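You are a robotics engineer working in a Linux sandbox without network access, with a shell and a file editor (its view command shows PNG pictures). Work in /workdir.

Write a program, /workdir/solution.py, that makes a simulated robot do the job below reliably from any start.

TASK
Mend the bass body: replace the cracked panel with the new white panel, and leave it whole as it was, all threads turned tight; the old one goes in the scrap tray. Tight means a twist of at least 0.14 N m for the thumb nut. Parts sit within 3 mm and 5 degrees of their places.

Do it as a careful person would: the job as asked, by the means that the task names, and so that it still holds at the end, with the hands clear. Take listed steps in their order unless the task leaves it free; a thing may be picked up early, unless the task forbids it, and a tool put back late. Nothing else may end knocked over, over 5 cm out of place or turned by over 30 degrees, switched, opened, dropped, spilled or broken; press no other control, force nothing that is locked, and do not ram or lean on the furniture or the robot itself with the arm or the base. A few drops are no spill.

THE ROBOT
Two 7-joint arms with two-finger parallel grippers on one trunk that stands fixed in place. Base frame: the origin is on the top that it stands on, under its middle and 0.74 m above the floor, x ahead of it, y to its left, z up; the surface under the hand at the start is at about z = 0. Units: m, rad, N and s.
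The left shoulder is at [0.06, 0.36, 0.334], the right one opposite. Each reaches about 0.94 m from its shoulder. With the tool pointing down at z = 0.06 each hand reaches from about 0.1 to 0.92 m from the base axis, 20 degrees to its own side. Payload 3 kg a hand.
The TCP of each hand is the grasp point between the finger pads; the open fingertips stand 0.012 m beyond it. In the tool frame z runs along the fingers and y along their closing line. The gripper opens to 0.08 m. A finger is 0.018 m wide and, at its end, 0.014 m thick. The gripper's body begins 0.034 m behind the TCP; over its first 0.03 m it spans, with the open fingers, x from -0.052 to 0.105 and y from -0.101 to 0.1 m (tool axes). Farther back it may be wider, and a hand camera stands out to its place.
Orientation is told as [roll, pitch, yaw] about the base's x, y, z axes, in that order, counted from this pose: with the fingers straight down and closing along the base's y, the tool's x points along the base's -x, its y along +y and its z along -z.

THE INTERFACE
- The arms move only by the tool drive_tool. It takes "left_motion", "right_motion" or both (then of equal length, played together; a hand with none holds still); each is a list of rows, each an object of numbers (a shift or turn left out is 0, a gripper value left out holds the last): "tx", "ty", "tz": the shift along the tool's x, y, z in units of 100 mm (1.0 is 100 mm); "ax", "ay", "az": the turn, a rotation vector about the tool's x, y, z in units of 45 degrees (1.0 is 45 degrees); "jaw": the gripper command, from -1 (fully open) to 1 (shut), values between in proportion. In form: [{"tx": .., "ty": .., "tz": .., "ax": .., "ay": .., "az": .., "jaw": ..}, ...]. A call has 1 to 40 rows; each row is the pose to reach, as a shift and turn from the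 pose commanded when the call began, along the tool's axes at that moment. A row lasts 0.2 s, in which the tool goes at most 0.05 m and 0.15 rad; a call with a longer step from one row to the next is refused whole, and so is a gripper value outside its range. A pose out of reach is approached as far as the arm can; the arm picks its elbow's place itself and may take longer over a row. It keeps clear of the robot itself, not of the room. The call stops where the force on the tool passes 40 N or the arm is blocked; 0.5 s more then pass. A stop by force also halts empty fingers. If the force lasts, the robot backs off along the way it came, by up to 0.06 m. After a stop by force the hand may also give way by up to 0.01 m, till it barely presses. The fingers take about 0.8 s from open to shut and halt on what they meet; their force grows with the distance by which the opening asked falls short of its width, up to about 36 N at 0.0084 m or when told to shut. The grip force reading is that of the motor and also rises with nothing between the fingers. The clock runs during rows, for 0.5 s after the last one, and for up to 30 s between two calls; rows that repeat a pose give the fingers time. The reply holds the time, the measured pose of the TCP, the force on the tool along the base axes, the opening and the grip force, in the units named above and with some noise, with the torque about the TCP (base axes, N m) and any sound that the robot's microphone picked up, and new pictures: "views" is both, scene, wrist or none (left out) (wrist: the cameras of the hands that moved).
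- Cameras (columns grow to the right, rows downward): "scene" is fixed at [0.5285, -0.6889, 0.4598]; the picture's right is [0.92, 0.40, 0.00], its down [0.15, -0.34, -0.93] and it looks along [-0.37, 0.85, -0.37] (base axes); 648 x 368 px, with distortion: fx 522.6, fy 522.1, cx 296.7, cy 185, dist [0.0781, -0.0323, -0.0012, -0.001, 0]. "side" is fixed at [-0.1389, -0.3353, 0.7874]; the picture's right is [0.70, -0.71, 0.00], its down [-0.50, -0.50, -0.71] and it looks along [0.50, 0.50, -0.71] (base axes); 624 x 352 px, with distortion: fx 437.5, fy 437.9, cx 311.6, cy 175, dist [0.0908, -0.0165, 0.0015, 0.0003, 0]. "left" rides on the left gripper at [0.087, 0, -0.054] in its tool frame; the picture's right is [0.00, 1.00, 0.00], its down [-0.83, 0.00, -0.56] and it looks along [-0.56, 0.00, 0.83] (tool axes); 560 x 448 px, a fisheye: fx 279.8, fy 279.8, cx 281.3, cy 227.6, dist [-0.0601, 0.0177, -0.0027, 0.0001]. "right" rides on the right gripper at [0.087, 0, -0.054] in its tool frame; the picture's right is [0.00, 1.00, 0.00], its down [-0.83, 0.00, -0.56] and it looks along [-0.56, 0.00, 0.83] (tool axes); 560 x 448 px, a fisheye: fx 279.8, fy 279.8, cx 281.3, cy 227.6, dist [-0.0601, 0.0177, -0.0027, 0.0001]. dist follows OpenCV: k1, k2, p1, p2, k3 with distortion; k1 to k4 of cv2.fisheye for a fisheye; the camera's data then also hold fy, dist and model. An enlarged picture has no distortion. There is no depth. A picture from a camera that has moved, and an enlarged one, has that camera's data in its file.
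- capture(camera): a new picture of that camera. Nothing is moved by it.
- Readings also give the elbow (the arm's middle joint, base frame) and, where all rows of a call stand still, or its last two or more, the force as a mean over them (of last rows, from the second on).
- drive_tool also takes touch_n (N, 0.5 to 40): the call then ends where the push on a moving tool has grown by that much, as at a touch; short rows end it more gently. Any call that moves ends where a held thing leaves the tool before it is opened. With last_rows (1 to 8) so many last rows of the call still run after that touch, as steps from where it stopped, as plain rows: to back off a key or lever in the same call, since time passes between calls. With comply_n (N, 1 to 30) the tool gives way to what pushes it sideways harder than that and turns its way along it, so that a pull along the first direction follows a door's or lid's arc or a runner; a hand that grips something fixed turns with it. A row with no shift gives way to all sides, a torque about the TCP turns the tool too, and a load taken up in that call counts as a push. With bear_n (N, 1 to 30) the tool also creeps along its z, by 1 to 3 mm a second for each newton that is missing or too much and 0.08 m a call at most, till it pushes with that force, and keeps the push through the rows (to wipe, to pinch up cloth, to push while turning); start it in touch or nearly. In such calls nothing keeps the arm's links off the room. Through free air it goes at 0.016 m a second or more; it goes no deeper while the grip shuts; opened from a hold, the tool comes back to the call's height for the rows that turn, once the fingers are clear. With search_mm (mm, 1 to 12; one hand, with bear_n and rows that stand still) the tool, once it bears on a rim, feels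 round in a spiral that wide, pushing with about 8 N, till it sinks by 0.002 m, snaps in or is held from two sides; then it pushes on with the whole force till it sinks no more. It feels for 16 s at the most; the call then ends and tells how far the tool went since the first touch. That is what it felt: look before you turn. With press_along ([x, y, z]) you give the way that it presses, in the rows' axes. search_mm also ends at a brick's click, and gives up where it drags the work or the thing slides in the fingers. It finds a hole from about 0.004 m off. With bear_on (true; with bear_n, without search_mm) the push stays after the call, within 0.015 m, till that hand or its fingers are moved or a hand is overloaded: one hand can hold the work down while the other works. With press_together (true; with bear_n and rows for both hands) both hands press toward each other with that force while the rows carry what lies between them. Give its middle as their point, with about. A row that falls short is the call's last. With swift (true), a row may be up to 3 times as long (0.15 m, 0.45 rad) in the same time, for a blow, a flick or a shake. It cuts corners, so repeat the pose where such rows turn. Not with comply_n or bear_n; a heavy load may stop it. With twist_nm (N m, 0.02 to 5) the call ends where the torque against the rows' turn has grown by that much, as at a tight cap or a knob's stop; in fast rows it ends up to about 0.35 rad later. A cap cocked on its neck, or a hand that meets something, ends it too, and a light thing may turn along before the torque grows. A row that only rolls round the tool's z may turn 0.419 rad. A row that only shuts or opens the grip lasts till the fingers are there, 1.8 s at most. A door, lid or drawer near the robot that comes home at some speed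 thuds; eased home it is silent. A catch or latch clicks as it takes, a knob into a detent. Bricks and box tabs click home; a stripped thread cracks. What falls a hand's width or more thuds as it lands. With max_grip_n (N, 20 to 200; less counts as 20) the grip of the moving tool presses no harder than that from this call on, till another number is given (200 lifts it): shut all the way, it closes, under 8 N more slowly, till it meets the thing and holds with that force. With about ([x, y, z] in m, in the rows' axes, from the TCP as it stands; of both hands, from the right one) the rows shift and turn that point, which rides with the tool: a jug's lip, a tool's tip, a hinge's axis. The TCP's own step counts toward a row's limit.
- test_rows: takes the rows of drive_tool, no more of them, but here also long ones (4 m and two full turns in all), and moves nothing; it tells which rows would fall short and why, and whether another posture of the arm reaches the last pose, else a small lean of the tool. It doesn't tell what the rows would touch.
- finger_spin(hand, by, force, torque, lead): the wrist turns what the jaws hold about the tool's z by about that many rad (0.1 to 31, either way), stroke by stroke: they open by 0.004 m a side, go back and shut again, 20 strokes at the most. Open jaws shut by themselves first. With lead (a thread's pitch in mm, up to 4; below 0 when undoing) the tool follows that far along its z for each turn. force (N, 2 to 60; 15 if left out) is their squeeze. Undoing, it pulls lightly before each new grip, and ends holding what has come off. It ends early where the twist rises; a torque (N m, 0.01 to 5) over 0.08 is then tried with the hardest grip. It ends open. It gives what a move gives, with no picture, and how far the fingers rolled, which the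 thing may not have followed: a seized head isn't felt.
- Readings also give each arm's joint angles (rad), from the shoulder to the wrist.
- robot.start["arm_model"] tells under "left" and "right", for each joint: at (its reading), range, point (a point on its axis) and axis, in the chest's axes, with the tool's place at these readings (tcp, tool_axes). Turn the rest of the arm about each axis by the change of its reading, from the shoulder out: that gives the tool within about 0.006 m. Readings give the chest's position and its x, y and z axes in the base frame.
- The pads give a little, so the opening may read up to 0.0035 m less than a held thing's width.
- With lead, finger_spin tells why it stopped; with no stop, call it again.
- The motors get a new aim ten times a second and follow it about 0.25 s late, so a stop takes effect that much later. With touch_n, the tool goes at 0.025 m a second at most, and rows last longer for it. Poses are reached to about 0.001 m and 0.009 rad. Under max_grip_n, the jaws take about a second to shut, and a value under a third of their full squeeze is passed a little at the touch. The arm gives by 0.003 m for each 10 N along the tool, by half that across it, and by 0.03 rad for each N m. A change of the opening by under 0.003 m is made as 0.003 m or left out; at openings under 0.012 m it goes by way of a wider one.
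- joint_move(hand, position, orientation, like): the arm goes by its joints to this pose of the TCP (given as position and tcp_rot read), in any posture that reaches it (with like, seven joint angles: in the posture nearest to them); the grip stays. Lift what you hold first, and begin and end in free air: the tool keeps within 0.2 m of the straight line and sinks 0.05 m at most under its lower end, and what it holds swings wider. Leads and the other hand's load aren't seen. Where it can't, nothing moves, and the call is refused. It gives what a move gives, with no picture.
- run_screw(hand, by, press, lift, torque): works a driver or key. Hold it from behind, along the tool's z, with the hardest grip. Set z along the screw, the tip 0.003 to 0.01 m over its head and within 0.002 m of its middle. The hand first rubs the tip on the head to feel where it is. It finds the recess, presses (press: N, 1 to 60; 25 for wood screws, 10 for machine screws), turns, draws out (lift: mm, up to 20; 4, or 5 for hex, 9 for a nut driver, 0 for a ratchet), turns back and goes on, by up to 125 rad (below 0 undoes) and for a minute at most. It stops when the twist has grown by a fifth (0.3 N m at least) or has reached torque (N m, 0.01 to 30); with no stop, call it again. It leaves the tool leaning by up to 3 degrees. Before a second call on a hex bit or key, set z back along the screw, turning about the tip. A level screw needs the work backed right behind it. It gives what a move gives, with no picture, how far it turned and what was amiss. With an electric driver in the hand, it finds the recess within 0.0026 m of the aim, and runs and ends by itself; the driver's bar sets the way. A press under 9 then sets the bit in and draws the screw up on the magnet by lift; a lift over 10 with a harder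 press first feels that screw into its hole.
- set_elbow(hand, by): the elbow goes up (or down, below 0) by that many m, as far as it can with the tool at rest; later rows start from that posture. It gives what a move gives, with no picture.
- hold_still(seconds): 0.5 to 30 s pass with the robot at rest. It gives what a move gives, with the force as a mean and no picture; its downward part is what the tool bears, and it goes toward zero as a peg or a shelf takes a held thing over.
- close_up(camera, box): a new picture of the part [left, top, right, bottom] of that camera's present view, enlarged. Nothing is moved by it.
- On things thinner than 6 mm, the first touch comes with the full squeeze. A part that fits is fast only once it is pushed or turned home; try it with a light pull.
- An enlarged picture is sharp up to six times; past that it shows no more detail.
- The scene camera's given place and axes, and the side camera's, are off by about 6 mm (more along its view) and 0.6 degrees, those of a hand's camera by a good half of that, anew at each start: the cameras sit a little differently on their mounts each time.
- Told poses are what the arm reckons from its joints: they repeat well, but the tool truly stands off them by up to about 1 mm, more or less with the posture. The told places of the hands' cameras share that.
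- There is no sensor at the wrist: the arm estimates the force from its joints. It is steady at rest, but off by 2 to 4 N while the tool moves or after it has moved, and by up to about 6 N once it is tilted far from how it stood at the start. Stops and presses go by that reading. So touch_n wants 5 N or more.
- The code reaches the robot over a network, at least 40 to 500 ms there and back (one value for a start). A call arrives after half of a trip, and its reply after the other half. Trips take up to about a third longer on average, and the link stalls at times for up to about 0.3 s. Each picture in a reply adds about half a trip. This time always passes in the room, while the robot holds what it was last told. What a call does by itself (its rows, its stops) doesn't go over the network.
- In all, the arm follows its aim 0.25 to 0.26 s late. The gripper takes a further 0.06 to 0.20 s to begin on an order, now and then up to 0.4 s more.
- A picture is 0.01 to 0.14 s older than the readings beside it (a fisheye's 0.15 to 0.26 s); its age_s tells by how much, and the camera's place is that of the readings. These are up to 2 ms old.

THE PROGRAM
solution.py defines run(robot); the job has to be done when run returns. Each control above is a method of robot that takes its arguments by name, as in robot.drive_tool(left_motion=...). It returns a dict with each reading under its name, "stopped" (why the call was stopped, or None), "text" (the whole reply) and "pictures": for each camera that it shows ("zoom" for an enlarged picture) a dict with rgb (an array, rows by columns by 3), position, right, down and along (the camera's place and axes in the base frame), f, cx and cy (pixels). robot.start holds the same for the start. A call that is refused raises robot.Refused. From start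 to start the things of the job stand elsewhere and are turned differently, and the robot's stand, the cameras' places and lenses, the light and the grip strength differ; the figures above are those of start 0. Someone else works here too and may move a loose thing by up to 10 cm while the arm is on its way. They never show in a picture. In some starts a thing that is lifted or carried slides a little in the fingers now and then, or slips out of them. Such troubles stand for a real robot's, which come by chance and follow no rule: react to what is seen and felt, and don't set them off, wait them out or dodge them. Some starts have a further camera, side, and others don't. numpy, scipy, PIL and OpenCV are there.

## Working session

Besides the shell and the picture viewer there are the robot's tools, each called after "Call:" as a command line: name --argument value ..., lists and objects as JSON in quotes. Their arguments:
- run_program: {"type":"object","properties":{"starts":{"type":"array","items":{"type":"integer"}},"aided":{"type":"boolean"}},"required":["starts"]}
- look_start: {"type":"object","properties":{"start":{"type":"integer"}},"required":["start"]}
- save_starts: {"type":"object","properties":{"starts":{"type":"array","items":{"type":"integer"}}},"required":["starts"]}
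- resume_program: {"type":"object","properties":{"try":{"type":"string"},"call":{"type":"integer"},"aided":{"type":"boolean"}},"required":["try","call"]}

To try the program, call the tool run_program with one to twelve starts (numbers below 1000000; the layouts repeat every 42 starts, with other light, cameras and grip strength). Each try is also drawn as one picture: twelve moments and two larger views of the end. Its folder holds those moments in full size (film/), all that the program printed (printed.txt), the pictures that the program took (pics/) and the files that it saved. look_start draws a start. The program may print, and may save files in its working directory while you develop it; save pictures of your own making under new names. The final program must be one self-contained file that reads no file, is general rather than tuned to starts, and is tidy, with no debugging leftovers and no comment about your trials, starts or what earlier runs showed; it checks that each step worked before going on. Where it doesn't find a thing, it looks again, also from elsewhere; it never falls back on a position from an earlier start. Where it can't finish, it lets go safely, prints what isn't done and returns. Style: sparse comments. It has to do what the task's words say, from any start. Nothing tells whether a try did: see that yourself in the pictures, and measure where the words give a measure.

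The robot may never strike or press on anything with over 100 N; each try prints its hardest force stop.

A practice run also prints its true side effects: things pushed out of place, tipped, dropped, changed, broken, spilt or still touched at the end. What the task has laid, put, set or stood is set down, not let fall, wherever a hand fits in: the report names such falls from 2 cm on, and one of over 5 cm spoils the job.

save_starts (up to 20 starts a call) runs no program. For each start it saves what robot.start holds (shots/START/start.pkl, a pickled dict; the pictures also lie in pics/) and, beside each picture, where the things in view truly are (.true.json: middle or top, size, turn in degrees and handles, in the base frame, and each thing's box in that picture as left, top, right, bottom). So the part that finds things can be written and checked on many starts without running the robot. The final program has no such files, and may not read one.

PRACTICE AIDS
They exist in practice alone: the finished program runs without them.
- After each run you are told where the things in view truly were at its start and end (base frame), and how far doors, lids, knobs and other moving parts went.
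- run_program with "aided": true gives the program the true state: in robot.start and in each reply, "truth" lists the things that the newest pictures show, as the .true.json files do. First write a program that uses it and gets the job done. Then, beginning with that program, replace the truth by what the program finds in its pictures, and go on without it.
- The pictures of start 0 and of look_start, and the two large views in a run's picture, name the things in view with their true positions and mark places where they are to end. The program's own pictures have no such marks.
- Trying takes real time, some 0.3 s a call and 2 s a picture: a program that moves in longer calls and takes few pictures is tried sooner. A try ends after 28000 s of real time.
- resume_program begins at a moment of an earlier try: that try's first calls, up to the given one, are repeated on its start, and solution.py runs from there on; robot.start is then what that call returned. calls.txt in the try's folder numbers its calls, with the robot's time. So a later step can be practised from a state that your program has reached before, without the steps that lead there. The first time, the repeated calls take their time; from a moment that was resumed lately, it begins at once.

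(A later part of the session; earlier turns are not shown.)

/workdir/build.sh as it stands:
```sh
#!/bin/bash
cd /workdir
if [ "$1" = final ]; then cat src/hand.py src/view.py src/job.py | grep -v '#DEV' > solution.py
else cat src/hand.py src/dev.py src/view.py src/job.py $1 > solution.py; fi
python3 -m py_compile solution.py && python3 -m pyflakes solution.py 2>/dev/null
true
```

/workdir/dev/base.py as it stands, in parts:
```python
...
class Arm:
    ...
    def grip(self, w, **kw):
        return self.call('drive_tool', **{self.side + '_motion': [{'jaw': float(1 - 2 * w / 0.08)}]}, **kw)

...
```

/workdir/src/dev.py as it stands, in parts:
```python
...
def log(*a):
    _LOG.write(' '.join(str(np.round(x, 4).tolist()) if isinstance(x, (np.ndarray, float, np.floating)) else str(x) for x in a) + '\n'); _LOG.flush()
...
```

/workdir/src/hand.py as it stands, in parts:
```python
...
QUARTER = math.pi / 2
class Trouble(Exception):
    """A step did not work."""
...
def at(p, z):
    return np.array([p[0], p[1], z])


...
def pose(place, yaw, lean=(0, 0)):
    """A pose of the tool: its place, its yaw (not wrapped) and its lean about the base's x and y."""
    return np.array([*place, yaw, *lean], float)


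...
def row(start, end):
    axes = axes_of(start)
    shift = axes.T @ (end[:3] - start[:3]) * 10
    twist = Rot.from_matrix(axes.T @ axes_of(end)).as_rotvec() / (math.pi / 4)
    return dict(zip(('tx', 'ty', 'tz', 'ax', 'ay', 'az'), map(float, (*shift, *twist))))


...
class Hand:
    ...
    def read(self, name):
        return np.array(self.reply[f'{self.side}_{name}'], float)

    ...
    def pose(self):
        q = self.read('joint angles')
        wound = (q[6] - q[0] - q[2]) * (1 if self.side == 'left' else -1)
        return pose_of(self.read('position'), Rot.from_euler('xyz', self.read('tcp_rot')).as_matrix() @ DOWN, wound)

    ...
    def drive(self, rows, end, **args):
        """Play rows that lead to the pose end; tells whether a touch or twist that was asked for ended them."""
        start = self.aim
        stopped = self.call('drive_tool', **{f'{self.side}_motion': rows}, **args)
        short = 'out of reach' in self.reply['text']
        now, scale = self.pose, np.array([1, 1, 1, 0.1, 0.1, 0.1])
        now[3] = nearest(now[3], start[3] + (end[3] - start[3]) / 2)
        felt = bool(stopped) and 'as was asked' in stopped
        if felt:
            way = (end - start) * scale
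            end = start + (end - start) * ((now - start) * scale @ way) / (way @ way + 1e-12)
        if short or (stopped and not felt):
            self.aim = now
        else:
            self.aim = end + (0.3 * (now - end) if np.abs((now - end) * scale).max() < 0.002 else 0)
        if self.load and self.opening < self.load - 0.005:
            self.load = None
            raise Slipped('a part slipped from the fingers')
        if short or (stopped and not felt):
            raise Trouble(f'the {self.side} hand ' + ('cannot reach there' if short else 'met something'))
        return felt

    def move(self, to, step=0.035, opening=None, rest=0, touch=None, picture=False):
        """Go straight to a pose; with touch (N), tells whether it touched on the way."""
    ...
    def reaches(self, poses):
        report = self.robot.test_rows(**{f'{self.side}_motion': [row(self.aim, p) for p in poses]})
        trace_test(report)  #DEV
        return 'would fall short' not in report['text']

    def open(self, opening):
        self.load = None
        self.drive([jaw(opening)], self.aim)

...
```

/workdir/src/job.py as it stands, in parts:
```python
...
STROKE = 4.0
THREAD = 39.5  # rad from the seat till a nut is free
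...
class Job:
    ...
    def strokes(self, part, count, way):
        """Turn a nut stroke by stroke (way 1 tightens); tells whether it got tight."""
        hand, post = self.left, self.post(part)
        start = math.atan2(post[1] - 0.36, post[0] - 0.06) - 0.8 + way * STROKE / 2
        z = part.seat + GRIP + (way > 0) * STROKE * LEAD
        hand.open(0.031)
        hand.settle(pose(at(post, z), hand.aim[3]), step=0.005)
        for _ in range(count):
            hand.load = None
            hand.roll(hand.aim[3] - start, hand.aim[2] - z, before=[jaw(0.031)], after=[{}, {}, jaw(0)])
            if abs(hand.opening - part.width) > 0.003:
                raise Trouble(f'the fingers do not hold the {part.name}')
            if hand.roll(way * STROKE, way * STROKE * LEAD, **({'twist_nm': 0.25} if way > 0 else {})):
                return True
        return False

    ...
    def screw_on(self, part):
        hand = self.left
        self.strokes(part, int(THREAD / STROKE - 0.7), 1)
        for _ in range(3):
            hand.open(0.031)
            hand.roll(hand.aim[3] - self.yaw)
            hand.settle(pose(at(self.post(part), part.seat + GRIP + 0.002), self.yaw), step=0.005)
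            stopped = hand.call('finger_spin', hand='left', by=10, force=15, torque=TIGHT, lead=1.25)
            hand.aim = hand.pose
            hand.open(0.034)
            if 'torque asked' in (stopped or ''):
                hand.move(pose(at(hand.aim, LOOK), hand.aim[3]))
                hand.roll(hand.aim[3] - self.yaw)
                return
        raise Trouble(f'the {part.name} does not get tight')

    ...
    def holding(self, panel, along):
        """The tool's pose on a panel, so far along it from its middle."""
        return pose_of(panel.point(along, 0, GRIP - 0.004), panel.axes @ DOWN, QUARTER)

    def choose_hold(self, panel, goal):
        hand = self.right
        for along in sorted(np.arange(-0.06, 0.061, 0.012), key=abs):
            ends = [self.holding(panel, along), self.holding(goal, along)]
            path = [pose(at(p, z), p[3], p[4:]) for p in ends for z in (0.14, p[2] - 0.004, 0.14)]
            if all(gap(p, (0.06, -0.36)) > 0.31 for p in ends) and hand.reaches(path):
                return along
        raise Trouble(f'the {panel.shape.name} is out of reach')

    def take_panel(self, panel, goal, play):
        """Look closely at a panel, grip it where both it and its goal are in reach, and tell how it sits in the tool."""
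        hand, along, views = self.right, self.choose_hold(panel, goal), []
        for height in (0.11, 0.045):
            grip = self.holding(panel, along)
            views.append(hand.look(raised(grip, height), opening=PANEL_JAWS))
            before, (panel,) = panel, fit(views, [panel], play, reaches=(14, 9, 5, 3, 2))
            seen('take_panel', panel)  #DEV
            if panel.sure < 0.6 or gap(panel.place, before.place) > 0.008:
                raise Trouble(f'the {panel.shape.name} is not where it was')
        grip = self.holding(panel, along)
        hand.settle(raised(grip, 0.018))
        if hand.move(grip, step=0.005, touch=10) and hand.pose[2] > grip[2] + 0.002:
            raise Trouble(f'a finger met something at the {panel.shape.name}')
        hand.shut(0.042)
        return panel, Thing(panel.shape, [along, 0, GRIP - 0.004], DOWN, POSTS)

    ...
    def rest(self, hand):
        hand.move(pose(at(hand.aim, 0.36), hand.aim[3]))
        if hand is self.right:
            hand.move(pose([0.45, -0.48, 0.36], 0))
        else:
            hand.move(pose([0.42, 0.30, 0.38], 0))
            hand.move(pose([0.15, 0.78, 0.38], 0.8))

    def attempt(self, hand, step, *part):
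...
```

```bash
cd /workdir && cat > src/t2.py <<'EOF'


def run(robot):
    job = Job(robot); L, R = job.left, job.right
    L.move(pose(at(L.aim, 0.36), L.aim[3]))
    R.move(pose(at(R.aim, 0.36), R.aim[3]))
    R.move(pose([0.40, -0.15, 0.30], QUARTER))
    def test(poses):
        t = robot.test_rows(right_motion=[row(R.aim, p) for p in poses])['text']
        if 'would fall short' not in t: return '.'
        return 'A' if 'other arm' in t else 'S' if 'itself' in t or 'own' in t else ('?' + t[30:150])
    for x in (0.204, 0.254):
        for z in (0.054, 0.10):
            log('goal', x, z, [(round(y, 2), test([pose([0.32, y, 0.12], QUARTER), pose([x, y, 0.10], QUARTER), pose([x, y, z], QUARTER)])) for y in np.arange(-0.22, -0.05, 0.02)])
    for rest in (pose([0.40, 0.55, 0.38], 0), pose([0.15, 0.78, 0.38], 0.8), pose([0.45, 0.70, 0.38], 0.4), pose([0.55, 0.75, 0.2], 0.4), pose([0.2, 0.95, 0.3], 0.8)):
        L.move(pose([0.42, 0.5, 0.38], 0)); L.move(rest)
        log('REST', rest, L.read('joint angles'), L.read('elbow'))
        for x in (0.172, 0.223):
            for z in (0.10, 0.14):
                log('white', x, z, ' '.join(f"{y:.3f}{test([pose([0.34, y, 0.12], QUARTER), pose([x, y, z], QUARTER), pose([x, y, 0.018], QUARTER)])}" for y in np.arange(0.17, 0.30, 0.015)))
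EOF
./build.sh src/t2.py; grep -n "t[0-9.]* l" runs/020_start6/log.txt | sed -n 1,10p | cut -c1-200; grep "SEE watch" runs/020_start6/log.txt | cut -c1-160
```

```text
1:  #1 t1.0 l [0.5005, 0.4475, 0.3601] [0.002, 0.0, 0.0] F [0.3, 0.1, 0.3] Mz 0.01 op 0.08 0.0   
4:  #4 t9.6 l [0.2991, -0.0799, 0.2997] [-1.575, -0.002, -0.004] F [-0.8, 1.9, -0.7] Mz 0.09 op 0.08 0.1 wrist   
7:  #6 t14.0 l [0.3029, -0.0081, 0.1504] [-0.002, 0.003, 0.002] F [-0.6, 2.0, 1.3] Mz 0.16 op 0.08 0.0 wrist   
9:  #8 t17.7 l [0.3036, -0.0082, 0.1496] [-1.569, 0.003, 0.002] F [-0.3, 1.9, 1.9] Mz 0.08 op 0.08 0.1 wrist   
11:  #10 t21.4 l [0.304, -0.0082, 0.1498] [-3.147, 0.002, -0.0] F [-2.8, 1.5, -0.1] Mz 0.15 op 0.08 0.1 wrist   
13:  #12 t24.1 l [0.3036, -0.0089, 0.1501] [-4.17, 0.0, 0.0] F [-3.2, 0.9, 4.0] Mz 0.08 op 0.08 0.1 wrist   
16:  #13 t29.1 l [0.3039, -0.0125, 0.1502] [-1.569, -0.0, 0.002] F [-1.0, 2.5, 1.4] Mz 0.14 op 0.08 0.0   
17:  #14 t30.9 l [0.3038, -0.1248, 0.1203] [-1.576, -0.002, 0.0] F [0.3, 1.6, 0.9] Mz 0.08 op 0.0256 0.0 wrist   
20:  #15 t31.9 l [0.3039, -0.0845, 0.0976] [-1.576, -0.004, -0.002] F [-0.1, 1.4, -0.6] Mz 0.01 op 0.0256 0.0   
21:  #16 t32.9 l [0.3038, -0.0835, 0.0857] [-1.576, -0.002, 0.0] F [-0.5, 1.3, 0.6] Mz 0.17 op 0.0256 0.1   
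SEE watch cracked panel [0.3039, -0.0123, 0.048] yaw 89.9 tilt 0 sure 0.99 sw 0.17 err [-0.1, 0.7, 0.0] true yaw -90.0 tilt 0
SEE watch cracked panel [0.3042, -0.0121, 0.048] yaw 89.9 tilt 0 sure 1.0 sw 0.18 err [0.2, 0.9, 0.0] true yaw -90.0 tilt 0
SEE watch cracked panel [0.3041, -0.0125, 0.048] yaw 89.9 tilt 0 sure 0.99 sw 0.18 err [0.1, 0.5, 0.0] true yaw -90.0 tilt 0
SEE watch cracked panel [0.304, -0.0126, 0.048] yaw 89.9 tilt 0 sure 1.0 sw 0.24 err [0.0, 0.4, 0.0] true yaw -90.0 tilt 0
SEE watch cracked panel [0.3044, -0.0125, 0.048] yaw 89.8 tilt 0 sure 1.0 sw 0.22 err [0.4, 0.5, 0.0] true yaw -90.0 tilt 0
SEE watch cracked panel [0.304, -0.0127, 0.048] yaw 89.8 tilt 0 sure 1.0 sw 0.18 err [0.0, 0.3, 0.0] true yaw -90.0 tilt 0
SEE watch cracked panel [0.304, -0.0121, 0.048] yaw 89.7 tilt 0 sure 1.0 sw 0.22 err [0.0, -0.1, 0.0] true yaw -90.0 tilt 0
SEE watch white panel [0.304, -0.0113, 0.048] yaw 89.6 tilt 0 sure 1.0 sw 0.22 err [0.0, 0.7, 0.0] true yaw -90.0 tilt 0
SEE watch white panel [0.3034, -0.0106, 0.048] yaw 89.5 tilt 0 sure 1.0 sw 0.23 err [-0.6, 0.4, 0.0] true yaw -90.0 tilt 0
SEE watch white panel [0.3038, -0.0109, 0.048] yaw 89.5 tilt 0 sure 1.0 sw 0.17 err [-0.2, 0.1, 0.0] true yaw -90.0 tilt 0
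SEE watch white panel [0.3033, -0.0099, 0.048] yaw 89.4 tilt 0 sure 1.0 sw 0.24 err [0.3, 0.1, 0.0] true yaw -90.0 tilt 0
SEE watch white panel [0.3037, -0.01, 0.048] yaw 89.4 tilt 0 sure 0.99 sw 0.34 err [0.7, -0.0, 0.0] true yaw -90.0 tilt 0
SEE watch white panel [0.3032, -0.0085, 0.048] yaw 89.1 tilt 0 sure 0.98 sw 0.18 err [0.2, 0.5, 0.0] true yaw -91.0 tilt 0
SEE watch white panel [0.3032, -0.0083, 0.048] yaw 89.1 tilt 0 sure 1.0 sw 0.15 err [0.2, 0.7, 0.0] true yaw -91.0 tilt 0
SEE watch white panel [0.3029, -0.0083, 0.048] yaw 89.1 tilt 0 sure 1.0 sw 0.23 err [-0.1, 0.7, 0.0] true yaw -91.0 tilt 0
SEE watch white panel [0.3032, -0.0085, 0.048] yaw 89.1 tilt 0 sure 1.0 sw 0.2 err [0.2, 0.5, 0.0] true yaw -91.0 tilt 0
SEE watch white panel [0.3031, -0.0083, 0.048] yaw 89.1 tilt 0 sure 1.0 sw 0.28 err [0.1, 0.7, 0.0] true yaw -91.0 tilt 0
SEE watch white panel [0.303, -0.0081, 0.048] yaw 89.1 tilt 0 sure 0.99 sw 0.24 err [0.0, 0.9, 0.0] true yaw -91.0 tilt 0
SEE watch white panel [0.3031, -0.0081, 0.048] yaw 89.1 tilt 0 sure 1.0 sw 0.25 err [0.1, 0.9, 0.0] true yaw -91.0 tilt 0
SEE watch white panel [0.303, -0.0081, 0.048] yaw 89.1 tilt 0 sure 1.0 sw 0.21 err [0.0, 0.9, 0.0] true yaw -91.0 tilt 0
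SEE watch white panel [0.3029, -0.0084, 0.048] yaw 89.1 tilt 0 sure 0.99 sw 0.18 err [-0.1, 0.6, 0.0] true yaw -91.0 tilt 0
SEE watch white panel [0.3035, -0.0082, 0.048] yaw 89.1 tilt 0 sure 1.0 sw 0.16 err [0.5, 0.8, 0.0] true yaw -91.0 tilt 0
```

Call:
run_program --starts '[13]' --aided true

```text
start 13: the program ran to its end; ended at 84 s after 229 calls; force stops 0; side effects: none; picture: runs/021_start13/film.png
truly, at the start (base frame, m): white panel middle [0.173, 0.175, 0.012], turned -90.0 degrees; thumb nut middle [0.204, -0.041, 0.056], turned -90.0 degrees; dome knob middle [0.204, -0.041, 0.071], turned -90.0 degrees; thumb nut middle [0.204, -0.089, 0.056], turned -90.0 degrees; dome knob middle [0.204, -0.089, 0.071], turned -90.0 degrees; thumb nut middle [0.204, -0.137, 0.056], turned -90.0 degrees; dome knob middle [0.204, -0.137, 0.071], turned -90.0 degrees; switch tip middle [0.204, -0.185, 0.067], turned -90.0 degrees; cracked panel middle [0.204, -0.113, 0.048], turned -90.0 degrees; scrap tray top [0.285, 0.228, 0.004], turned -91.0 degrees; leaflet middle [0.501, 0.266, 0.133], turned -87.0 degrees; bass body middle [0.299, -0.19, 0.038], turned -90.0 degrees; scrap tray middle [0.285, 0.228, 0.013], turned -91.0 degrees
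truly, at the end (base frame, m): white panel middle [0.173, 0.175, 0.012], turned -90.0 degrees; thumb nut middle [0.204, -0.041, 0.056], turned -90.0 degrees; dome knob middle [0.204, -0.041, 0.071], turned -90.0 degrees; thumb nut middle [0.204, -0.089, 0.056], turned -90.0 degrees; dome knob middle [0.204, -0.089, 0.071], turned -90.0 degrees; thumb nut middle [0.204, -0.137, 0.056], turned -90.0 degrees; dome knob middle [0.204, -0.137, 0.071], turned -90.0 degrees; switch tip middle [0.204, -0.185, 0.067], turned -90.0 degrees; cracked panel middle [0.204, -0.113, 0.048], turned -90.0 degrees; scrap tray top [0.285, 0.228, 0.004], turned -91.0 degrees; bass body middle [0.299, -0.19, 0.038], turned -90.0 degrees
```

```bash
cd /workdir && grep -v "^  #" runs/021_start13/log.txt | cut -c1-420
```

```text
goal 0.204 0.054 [(np.float64(-0.22), '?ow 2, 3 (row 2: joint 4 at its end (1 is at the shoulder); short by 0.076 m and 0.0 rad; another posture of the arm reac'), (np.float64(-0.2), '?ow 2, 3 (row 2: joint 4 at its end (1 is at the shoulder); short by 0.063 m and 0.0 rad; another posture of the arm reac'), (np.float64(-0.18), '?ow 2, 3 (row 2: joint 4 at its end (1 is at the shoulder); short by 0.04 m and 0.0 rad; a
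goal 0.204 0.1 [(np.float64(-0.22), '?ow 2, 3 (row 2: joint 4 at its end (1 is at the shoulder); short by 0.076 m and 0.0 rad; another posture of the arm reac'), (np.float64(-0.2), '?ow 2, 3 (row 2: joint 4 at its end (1 is at the shoulder); short by 0.063 m and 0.0 rad; another posture of the arm reac'), (np.float64(-0.18), '?ow 2, 3 (row 2: joint 4 at its end (1 is at the shoulder); short by 0.04 m and 0.0 rad; ano
goal 0.254 0.054 [(np.float64(-0.22), '?ow 2 (row 2: joint 4 at its end (1 is at the shoulder); short by 0.027 m and 0.0 rad; another posture of the arm reaches'), (np.float64(-0.2), '?ow 2 (row 2: joint 4 at its end (1 is at the shoulder); short by 0.009 m and 0.0 rad; another posture of the arm reaches'), (np.float64(-0.18), '.'), (np.float64(-0.16), '.'), (np.float64(-0.14), '.'), (np.float64(-0.12), '.'), (np.flo
goal 0.254 0.1 [(np.float64(-0.22), '?ow 2, 3 (row 2: joint 4 at its end (1 is at the shoulder); short by 0.027 m and 0.0 rad; another posture of the arm reac'), (np.float64(-0.2), '?ow 2, 3 (row 2: joint 4 at its end (1 is at the shoulder); short by 0.009 m and 0.0 rad; another posture of the arm reac'), (np.float64(-0.18), '.'), (np.float64(-0.16), '.'), (np.float64(-0.14), '.'), (np.float64(-0.12), '.'), (np.float
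REST [0.4, 0.55, 0.38, 0.0, 0.0, 0.0] [-0.026, -0.578, -0.417, 2.457, -0.232, 1.232, -0.305] [-0.0501, 0.3899, 0.6399]
white 0.172 0.1 0.170. 0.185. 0.200. 0.215. 0.230. 0.245?ow 2, 3 (row 2: the arm would meet the robot's body; short by 0.022 m and 0.0 rad; no clear posture reaches the last pos 0.260?ow 2, 3 (row 2: the arm would meet the robot's body; short by 0.049 m and 0.0 rad; no clear posture reaches the last pos 0.275?ow 2, 3 (row 2: the arm would meet the robot's body; short by 0.065 m and 0.0 rad; no clear posture reaches t
white 0.172 0.14 0.170. 0.185. 0.200. 0.215. 0.230. 0.245?ow 3 (row 3: the arm would meet the robot's body; short by 0.099 m and 0.0 rad; no clear posture reaches the last pose f 0.260?ow 3 (row 3: the arm would meet the robot's body; short by 0.119 m and 0.0 rad; no clear posture reaches the last pose f 0.275?ow 2, 3 (row 2: the arm would meet the robot's body; short by 0.021 m and 0.0 rad; no clear posture reaches 
white 0.223 0.1 0.170. 0.185. 0.200. 0.215. 0.230. 0.245. 0.260. 0.275?ow 2, 3 (row 2: the arm would meet the robot's body; short by 0.015 m and 0.0 rad; no clear posture reaches the last pos 0.290?ow 2, 3 (row 2: the arm would meet the robot's body; short by 0.026 m and 0.0 rad; no clear posture reaches the last pos
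white 0.223 0.14 0.170. 0.185. 0.200. 0.215. 0.230. 0.245. 0.260. 0.275?ow 3 (row 3: the arm would meet the robot's body; short by 0.1 m and 0.0 rad; no clear posture reaches the last pose fro 0.290?ow 3 (row 3: the arm would meet the robot's body; short by 0.102 m and 0.0 rad; no clear posture reaches the last pose f
REST [0.15, 0.78, 0.38, 0.8, 0.0, 0.0] [-0.45, -0.579, -0.78, 2.339, -0.408, 1.264, -0.209] [-0.077, 0.358, 0.6311]
white 0.172 0.1 0.170. 0.185. 0.200. 0.215A 0.230A 0.245?ow 2, 3 (row 2: the arm would meet the robot's body; short by 0.022 m and 0.0 rad; no clear posture reaches the last pos 0.260A 0.275A 0.290?ow 2, 3 (row 2: the arm would meet the robot's body; short by 0.074 m and 0.0 rad; no clear posture reaches the last pos
white 0.172 0.14 0.170. 0.185. 0.200. 0.215A 0.230A 0.245A 0.260A 0.275A 0.290A
white 0.223 0.1 0.170. 0.185. 0.200. 0.215. 0.230. 0.245. 0.260. 0.275A 0.290?ow 2, 3 (row 2: the arm would meet the robot's body; short by 0.03 m and 0.0 rad; no clear posture reaches the last pose
white 0.223 0.14 0.170. 0.185. 0.200. 0.215. 0.230. 0.245. 0.260. 0.275?ow 3 (row 3: the arm would meet the robot's body; short by 0.1 m and 0.0 rad; no clear posture reaches the last pose fro 0.290A
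REST [0.45, 0.7, 0.38, 0.4, 0.0, 0.0] [-0.126, -0.147, -0.565, 2.086, -0.087, 1.183, -0.255] [0.0771, 0.407, 0.657]
white 0.172 0.1 0.170. 0.185. 0.200. 0.215. 0.230. 0.245?ow 2, 3 (row 2: the arm would meet the robot's body; short by 0.022 m and 0.0 rad; no clear posture reaches the last pos 0.260?ow 2, 3 (row 2: the arm would meet the robot's body; short by 0.049 m and 0.0 rad; no clear posture reaches the last pos 0.275?ow 2, 3 (row 2: the arm would meet the robot's body; short by 0.065 m and 0.0 rad; no clear posture reaches t
white 0.172 0.14 0.170. 0.185. 0.200. 0.215. 0.230. 0.245A 0.260A 0.275A 0.290A
white 0.223 0.1 0.170. 0.185. 0.200. 0.215. 0.230. 0.245. 0.260. 0.275?ow 2, 3 (row 2: the arm would meet the robot's body; short by 0.015 m and 0.0 rad; no clear posture reaches the last pos 0.290A
white 0.223 0.14 0.170. 0.185. 0.200. 0.215. 0.230. 0.245. 0.260. 0.275?ow 3 (row 3: the arm would meet the robot's body; short by 0.1 m and 0.0 rad; no clear posture reaches the last pose fro 0.290?ow 3 (row 3: the arm would meet the robot's body; short by 0.102 m and 0.0 rad; no clear posture reaches the last pose f
REST [0.55, 0.75, 0.2, 0.4, 0.0, 0.0] [-0.187, 0.443, -0.529, 1.89, 0.284, 0.89, -0.456] [0.2489, 0.4382, 0.5892]
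white 0.172 0.1 0.170. 0.185. 0.200. 0.215. 0.230A 0.245?ow 2, 3 (row 2: the arm would meet the robot's body; short by 0.022 m and 0.0 rad; no clear posture reaches the last pos 0.260A 0.275A 0.290?ow 2, 3 (row 2: the arm would meet the robot's body; short by 0.074 m and 0.0 rad; no clear posture reaches the last pos
white 0.172 0.14 0.170. 0.185. 0.200. 0.215A 0.230A 0.245A 0.260A 0.275A 0.290A
white 0.223 0.1 0.170. 0.185. 0.200. 0.215. 0.230. 0.245. 0.260. 0.275A 0.290?ow 2, 3 (row 2: the arm would meet the robot's body; short by 0.026 m and 0.0 rad; no clear posture reaches the last pos
white 0.223 0.14 0.170. 0.185. 0.200. 0.215. 0.230. 0.245. 0.260. 0.275?ow 3 (row 3: the arm would meet the robot's body; short by 0.1 m and 0.0 rad; no clear posture reaches the last pose fro 0.290A
REST [0.2, 0.95, 0.3, 0.8, 0.0, 0.0] [-0.428, 0.356, -1.005, 1.878, 0.344, 1.096, -0.768] [0.1689, 0.4859, 0.615]
white 0.172 0.1 0.170. 0.185. 0.200. 0.215A 0.230A 0.245A 0.260?ow 2, 3 (row 2: the arm would meet the robot's body; short by 0.053 m and 0.0 rad; no clear posture reaches the last pos 0.275?ow 2, 3 (row 2: the arm would meet the robot's body; short by 0.07 m and 0.0 rad; no clear posture reaches the last pose 0.290?ow 2, 3 (row 2: the arm would meet the robot's body; short by 0.074 m and 0.0 rad; no clear posture re
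white 0.172 0.14 0.170. 0.185. 0.200. 0.215A 0.230A 0.245A 0.260A 0.275A 0.290A
white 0.223 0.1 0.170. 0.185. 0.200. 0.215. 0.230. 0.245. 0.260. 0.275?ow 2, 3 (row 2: the arm would meet the robot's body; short by 0.015 m and 0.0 rad; no clear posture reaches the last pos 0.290?ow 2, 3 (row 2: the arm would meet the robot's body; short by 0.027 m and 0.0 rad; no clear posture reaches the last pos
white 0.223 0.14 0.170. 0.185. 0.200. 0.215. 0.230. 0.245. 0.260. 0.275?ow 3 (row 3: the arm would meet the robot's body; short by 0.1 m and 0.0 rad; no clear posture reaches the last pose fro 0.290A
```

```bash
cd /workdir && L=$(grep -n "THREAD thumb nut 2" runs/020_start6/log.txt | head -1 | cut -d: -f1); sed -n "$((L-6)),$((L+36))p" runs/020_start6/log.txt | cut -c1-220; ls runs/020_start6
```

```text
  #269 t598.5 l [0.389, 0.0384, 0.0587] [-1.58, 0.004, 0.007] F [1.2, 1.8, -0.7] Mz 0.17 op 0.0202 44.9   
  #270 t599.7 l [0.3894, 0.0389, 0.0966] [-1.578, 0.005, -0.0] F [-1.1, 1.2, -0.2] Mz 0.08 op 0.0202 43.9   HELD thumb nut [0, 0, 11] y125 t1
  #271 t601.5 l [0.3034, -0.0267, 0.0969] [-1.578, 0.004, -0.0] F [0.6, 3.7, 0.2] Mz 0.09 op 0.0202 43.7 wrist   HELD thumb nut [0, 0, 10] y125 t1
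SEE watch white panel [0.3038, -0.0109, 0.048] yaw 89.5 tilt 0 sure 1.0 sw 0.17 err [-0.2, 0.1, 0.0] true yaw -90.0 tilt 0
  #272 t602.7 l [0.3038, 0.0138, 0.0941] [-1.578, 0.002, -0.0] F [0.1, 2.6, 1.4] Mz 0.04 op 0.02 43.2   HELD thumb nut [0, 0, 10] y125 t1
  #273 t605.7 l [0.3043, 0.0134, 0.0745] [-1.579, 0.002, -0.0] F [0.5, 2.0, 2.5] Mz 0.2 op 0.0198 44.1 6 stopped in row 12 (left hand): the force on the tool changed by as much as was asked; the   HELD thumb nut [0, 0, 1
THREAD thumb nut 2 0 0.0745 0.081
  #274 t606.7 l [0.3043, 0.0134, 0.0744] [-1.579, 0.002, -0.0] F [0.6, 1.3, 1.9] Mz 0.18 op 0.0309 0.0   
  #275 t607.9 l [0.3038, 0.0128, 0.067] [-1.579, 0.002, -0.0] F [1.4, 1.5, 1.1] Mz 0.19 op 0.0309 0.0   
  #276 t610.7 l [0.3038, 0.013, 0.0661] [0.246, -0.002, -0.0] F [1.0, 1.4, 0.6] Mz 0.06 op 0.0203 44.4   
  #277 t614.0 l [0.3045, 0.0128, 0.0655] [-3.768, -0.001, -0.005] F [1.9, 2.4, 2.8] Mz 0.11 op 0.0203 43.9 0.25   
  #278 t618.1 l [0.3039, 0.0131, 0.0669] [0.243, -0.007, 0.0] F [0.4, 2.7, -0.4] Mz 0.01 op 0.0211 44.2   
  #279 t622.2 l [0.3043, 0.0131, 0.0662] [-3.754, -0.001, -0.004] F [-0.3, 1.8, 0.4] Mz 0.1 op 0.021 44.2 0.25   
  #280 t626.3 l [0.3039, 0.0129, 0.0671] [0.246, -0.0, -0.002] F [1.4, 0.9, 1.4] Mz 0.09 op 0.0206 43.9   
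  #281 t628.9 l [0.3044, 0.0129, 0.0667] [-3.758, -0.001, -0.005] F [-1.5, -1.2, 0.4] Mz 0.09 op 0.0206 43.9 0.25   
  #282 t633.0 l [0.3041, 0.0131, 0.0667] [0.241, -0.005, -0.001] F [1.1, -1.0, 1.2] Mz 0.11 op 0.0202 43.8   
  #283 t635.6 l [0.3041, 0.0128, 0.0659] [-3.761, -0.001, -0.004] F [-1.0, 0.9, 1.5] Mz 0.03 op 0.0202 43.9 0.25   
  #284 t639.4 l [0.3039, 0.0131, 0.0665] [0.244, -0.005, 0.001] F [1.0, 1.9, 0.4] Mz 0.15 op 0.021 44.1   
  #285 t641.9 l [0.3042, 0.013, 0.0657] [-3.759, -0.002, -0.003] F [-0.1, 1.3, 1.3] Mz 0.08 op 0.021 43.7 0.25   
  #286 t646.1 l [0.3035, 0.013, 0.0674] [0.248, -0.005, -0.001] F [3.0, -0.4, 1.1] Mz 0.06 op 0.0206 43.6   
  #287 t648.7 l [0.3047, 0.0126, 0.0665] [-3.756, -0.002, -0.007] F [3.3, 0.5, 2.4] Mz 0.08 op 0.0206 44.4 0.25   
  #288 t652.5 l [0.3037, 0.0132, 0.0668] [0.243, -0.003, 0.001] F [-0.7, 2.2, -0.1] Mz 0.1 op 0.0202 43.9   
  #289 t655.1 l [0.3043, 0.013, 0.0661] [-3.761, -0.002, -0.002] F [0.8, 4.7, 1.3] Mz 0.05 op 0.0202 44.0 0.25   
  #290 t659.1 l [0.3036, 0.0132, 0.0669] [0.244, -0.007, -0.002] F [0.0, 2.4, 2.0] Mz 0.09 op 0.021 44.5   
  #291 t661.7 l [0.3043, 0.0129, 0.066] [-3.756, -0.001, -0.004] F [2.9, 4.1, 5.6] Mz 0.0 op 0.0208 43.9 0.25   
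  #292 t666.2 l [0.3039, 0.0131, 0.066] [0.243, -0.003, -0.001] F [1.1, 1.7, 2.3] Mz 0.1 op 0.0208 43.4   
  #293 t668.7 l [0.3041, 0.0133, 0.0654] [-3.761, -0.001, -0.002] F [-0.2, 1.9, -0.3] Mz 0.15 op 0.0206 44.0 0.25   
  #294 t669.7 l [0.3042, 0.0133, 0.0654] [-3.761, -0.001, -0.002] F [-0.1, 1.5, -0.3] Mz 0.13 op 0.0307 0.1   
  #295 t671.5 l [0.3038, 0.0128, 0.0653] [-1.573, -0.004, 0.003] F [-0.1, 0.1, 2.0] Mz 0.16 op 0.0307 0.1   
  #296 t672.4 l [0.3038, 0.0126, 0.0683] [-1.579, 0.002, -0.003] F [-0.7, 1.9, 0.8] Mz 0.1 op 0.0307 0.1   
  #297 t688.7 l [0.3036, 0.0133, 0.0687] [-3.119, -0.002, -0.002] F [0.5, 1.1, -0.9] Mz 0.08 op 0.0334 0.1 10 15 0.22 1.25 the twist at the wrist rose to the torque asked for  
  #298 t689.5 l [0.3036, 0.0132, 0.0687] [-3.119, -0.002, -0.002] F [0.5, 1.1, -0.9] Mz 0.08 op 0.0334 0.0   
  #299 t690.5 l [0.3032, 0.0138, 0.1197] [-3.119, -0.002, -0.004] F [1.5, 4.1, -0.4] Mz 0.1 op 0.0334 0.0   
  #300 t691.8 l [0.3036, 0.0132, 0.1201] [-1.569, -0.001, 0.002] F [0.1, -0.9, -0.3] Mz 0.15 op 0.0334 0.0   
  #301 t693.2 l [0.3043, -0.0264, 0.1197] [-1.58, -0.002, 0.002] F [0.7, 2.3, 0.8] Mz 0.1 op 0.0334 0.0 wrist   
SEE watch white panel [0.3033, -0.0099, 0.048] yaw 89.4 tilt 0 sure 1.0 sw 0.24 err [0.3, 0.1, 0.0] true yaw -90.0 tilt 0
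  #302 t694.6 l [0.3035, 0.0243, 0.1195] [-1.58, 0.002, -0.005] F [1.3, 2.8, 0.1] Mz 0.07 op 0.0334 0.0 wrist   
SEE fitted thumb nut [0.3038, 0.0137, 0.0555] yaw 0.0 tilt 0 sure 0.98 sw 0.46 err [-0.2, 0.7, -0.5] true yaw 113.0 tilt 0
  #303 t696.7 l [0.4392, -0.0502, 0.1198] [-1.578, 0.003, -0.004] F [1.5, 4.0, -0.4] Mz 0.06 op 0.0334 0.1 wrist   
SEE inspect1 thumb nut [0.4399, 0.0387, 0.048] yaw 0.0 tilt 0 sure 1.0 sw 0.53 err [-0.1, 0.7, 0.0] true yaw 132.0 tilt 0
  #304 t698.3 l [0.4399, 0.0384, 0.1202] [-1.58, 0.002, 0.005] F [1.9, 2.4, -0.1] Mz 0.08 op 0.0334 0.2 wrist   
SEE inspect2 thumb nut [0.4399, 0.0387, 0.0482] yaw 0.0 tilt 0 sure 0.96 sw 0.43 err [-0.1, 0.7, 0.2] true yaw 132.0 tilt 0
  #305 t699.1 l [0.4399, 0.0394, 0.0967] [-1.578, 0.002, 0.005] F [0.2, 1.8, -0.2] Mz 0.07 op 0.0334 0.0   
calls.txt
film
film.png
log.txt
pics
printed.txt
solution.py
```

View /workdir/runs/020_start6/film.png

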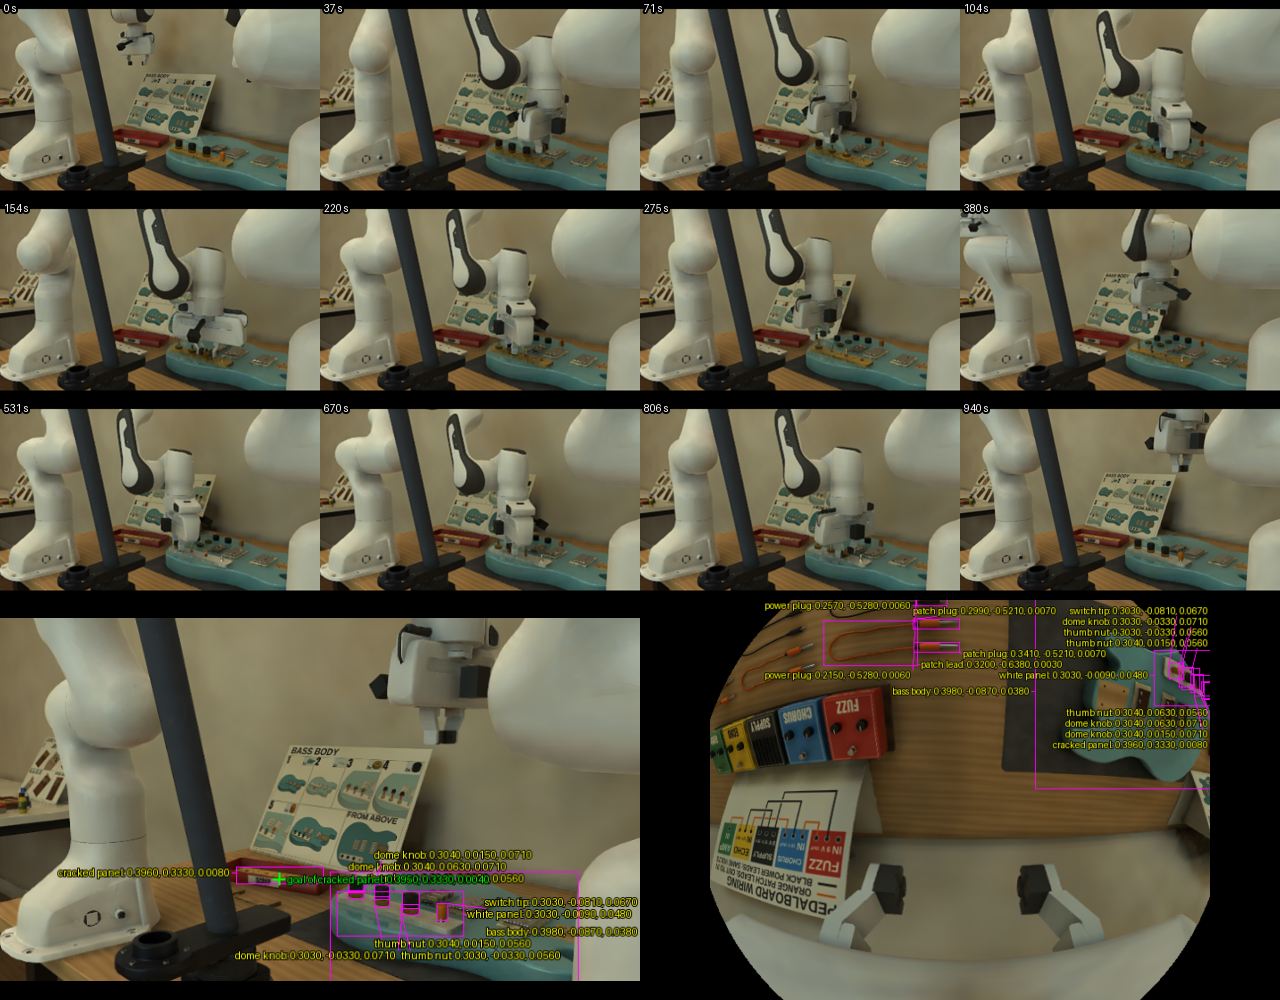

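```bash
cd /workdir && python3 - <<'EOF'
import re
p='src/hand.py'; s=open(p).read()
s=s.replace("felt = bool(stopped) and 'as was asked' in stopped","felt = bool(stopped) and 'asked' in stopped")
open(p,'w').write(s)
p='src/job.py'; s=open(p).read()
old=s[s.index("    def choose_hold"):s.index("    def take_panel")]
new='''    def approach(self, grip):
        """The way down to a grip, which keeps the wrist off the other shoulder."""
        return [pose([max(grip[0], 0.30), grip[1], 0.135], grip[3]), pose(at(grip, 0.135), grip[3], grip[4:])]

    def choose_hold(self, panel, goal):
        """Where along the panel to hold it, so that both it and its goal are well in reach."""
        for margin in (0.012, 0):
            for along in sorted(np.arange(-0.072, 0.073, 0.012), key=abs):
                start, end = self.holding(panel, along), self.holding(goal, along)
                path = self.approach(start) + [pose(at(p, z) + [-margin / 2, side * margin, 0], p[3], p[4:])
                                               for p in (start, end) for side in (1, -1) for z in (0.135, p[2] - 0.004, 0.135)]
                if self.right.reaches(path):
                    return along
        raise Trouble(f'the {panel.shape.name} is out of reach')

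'''
s=s.replace(old,new)
s=s.replace('''        hand, along, views = self.right, self.choose_hold(panel, goal), []
''','''        hand, along, views = self.right, self.choose_hold(panel, goal), []
        hand.move(self.approach(self.holding(panel, along))[0])
''')
s=s.replace('''            hand.move(pose([0.42, 0.30, 0.38], 0))
            hand.move(pose([0.15, 0.78, 0.38], 0.8))
''','''            hand.move(pose([0.42, 0.30, 0.38], 0))
            hand.move(pose([0.36, 0.60, 0.42], 0))
''')
s=s.replace('''        self.strokes(part, int(THREAD / STROKE - 0.7), 1)
        for _ in range(3):''','''        self.strokes(part, int(THREAD / STROKE - 0.7), 1)
        for _ in range(5):''')
s=s.replace("**({'twist_nm': 0.25} if way > 0 else {})):\n                return True\n        return False","**({'twist_nm': 0.3} if way > 0 else {})):\n                log('TWIST')  #DEV\n                stops += 1\n                if stops > 1:\n                    return\n")
s=s.replace("        for _ in range(count):\n            hand.load = None\n","        stops = 0\n        for _ in range(count):\n            hand.load = None\n")
open(p,'w').write(s)
EOF
sed -n '/def strokes/,/def unscrew/p' src/job.py; ./build.sh
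```

```text
    def strokes(self, part, count, way):
        """Turn a nut stroke by stroke (way 1 tightens); tells whether it got tight."""
        hand, post = self.left, self.post(part)
        start = math.atan2(post[1] - 0.36, post[0] - 0.06) - 0.8 + way * STROKE / 2
        z = part.seat + GRIP + (way > 0) * STROKE * LEAD
        hand.open(0.031)
        hand.settle(pose(at(post, z), hand.aim[3]), step=0.005)
        stops = 0
        for _ in range(count):
            hand.load = None
            hand.roll(hand.aim[3] - start, hand.aim[2] - z, before=[jaw(0.031)], after=[{}, {}, jaw(0)])
            if abs(hand.opening - part.width) > 0.003:
                raise Trouble(f'the fingers do not hold the {part.name}')
            if hand.roll(way * STROKE, way * STROKE * LEAD, **({'twist_nm': 0.3} if way > 0 else {})):
                log('TWIST')  #DEV
                stops += 1
                if stops > 1:
                    return


    def unscrew(self, part):
```

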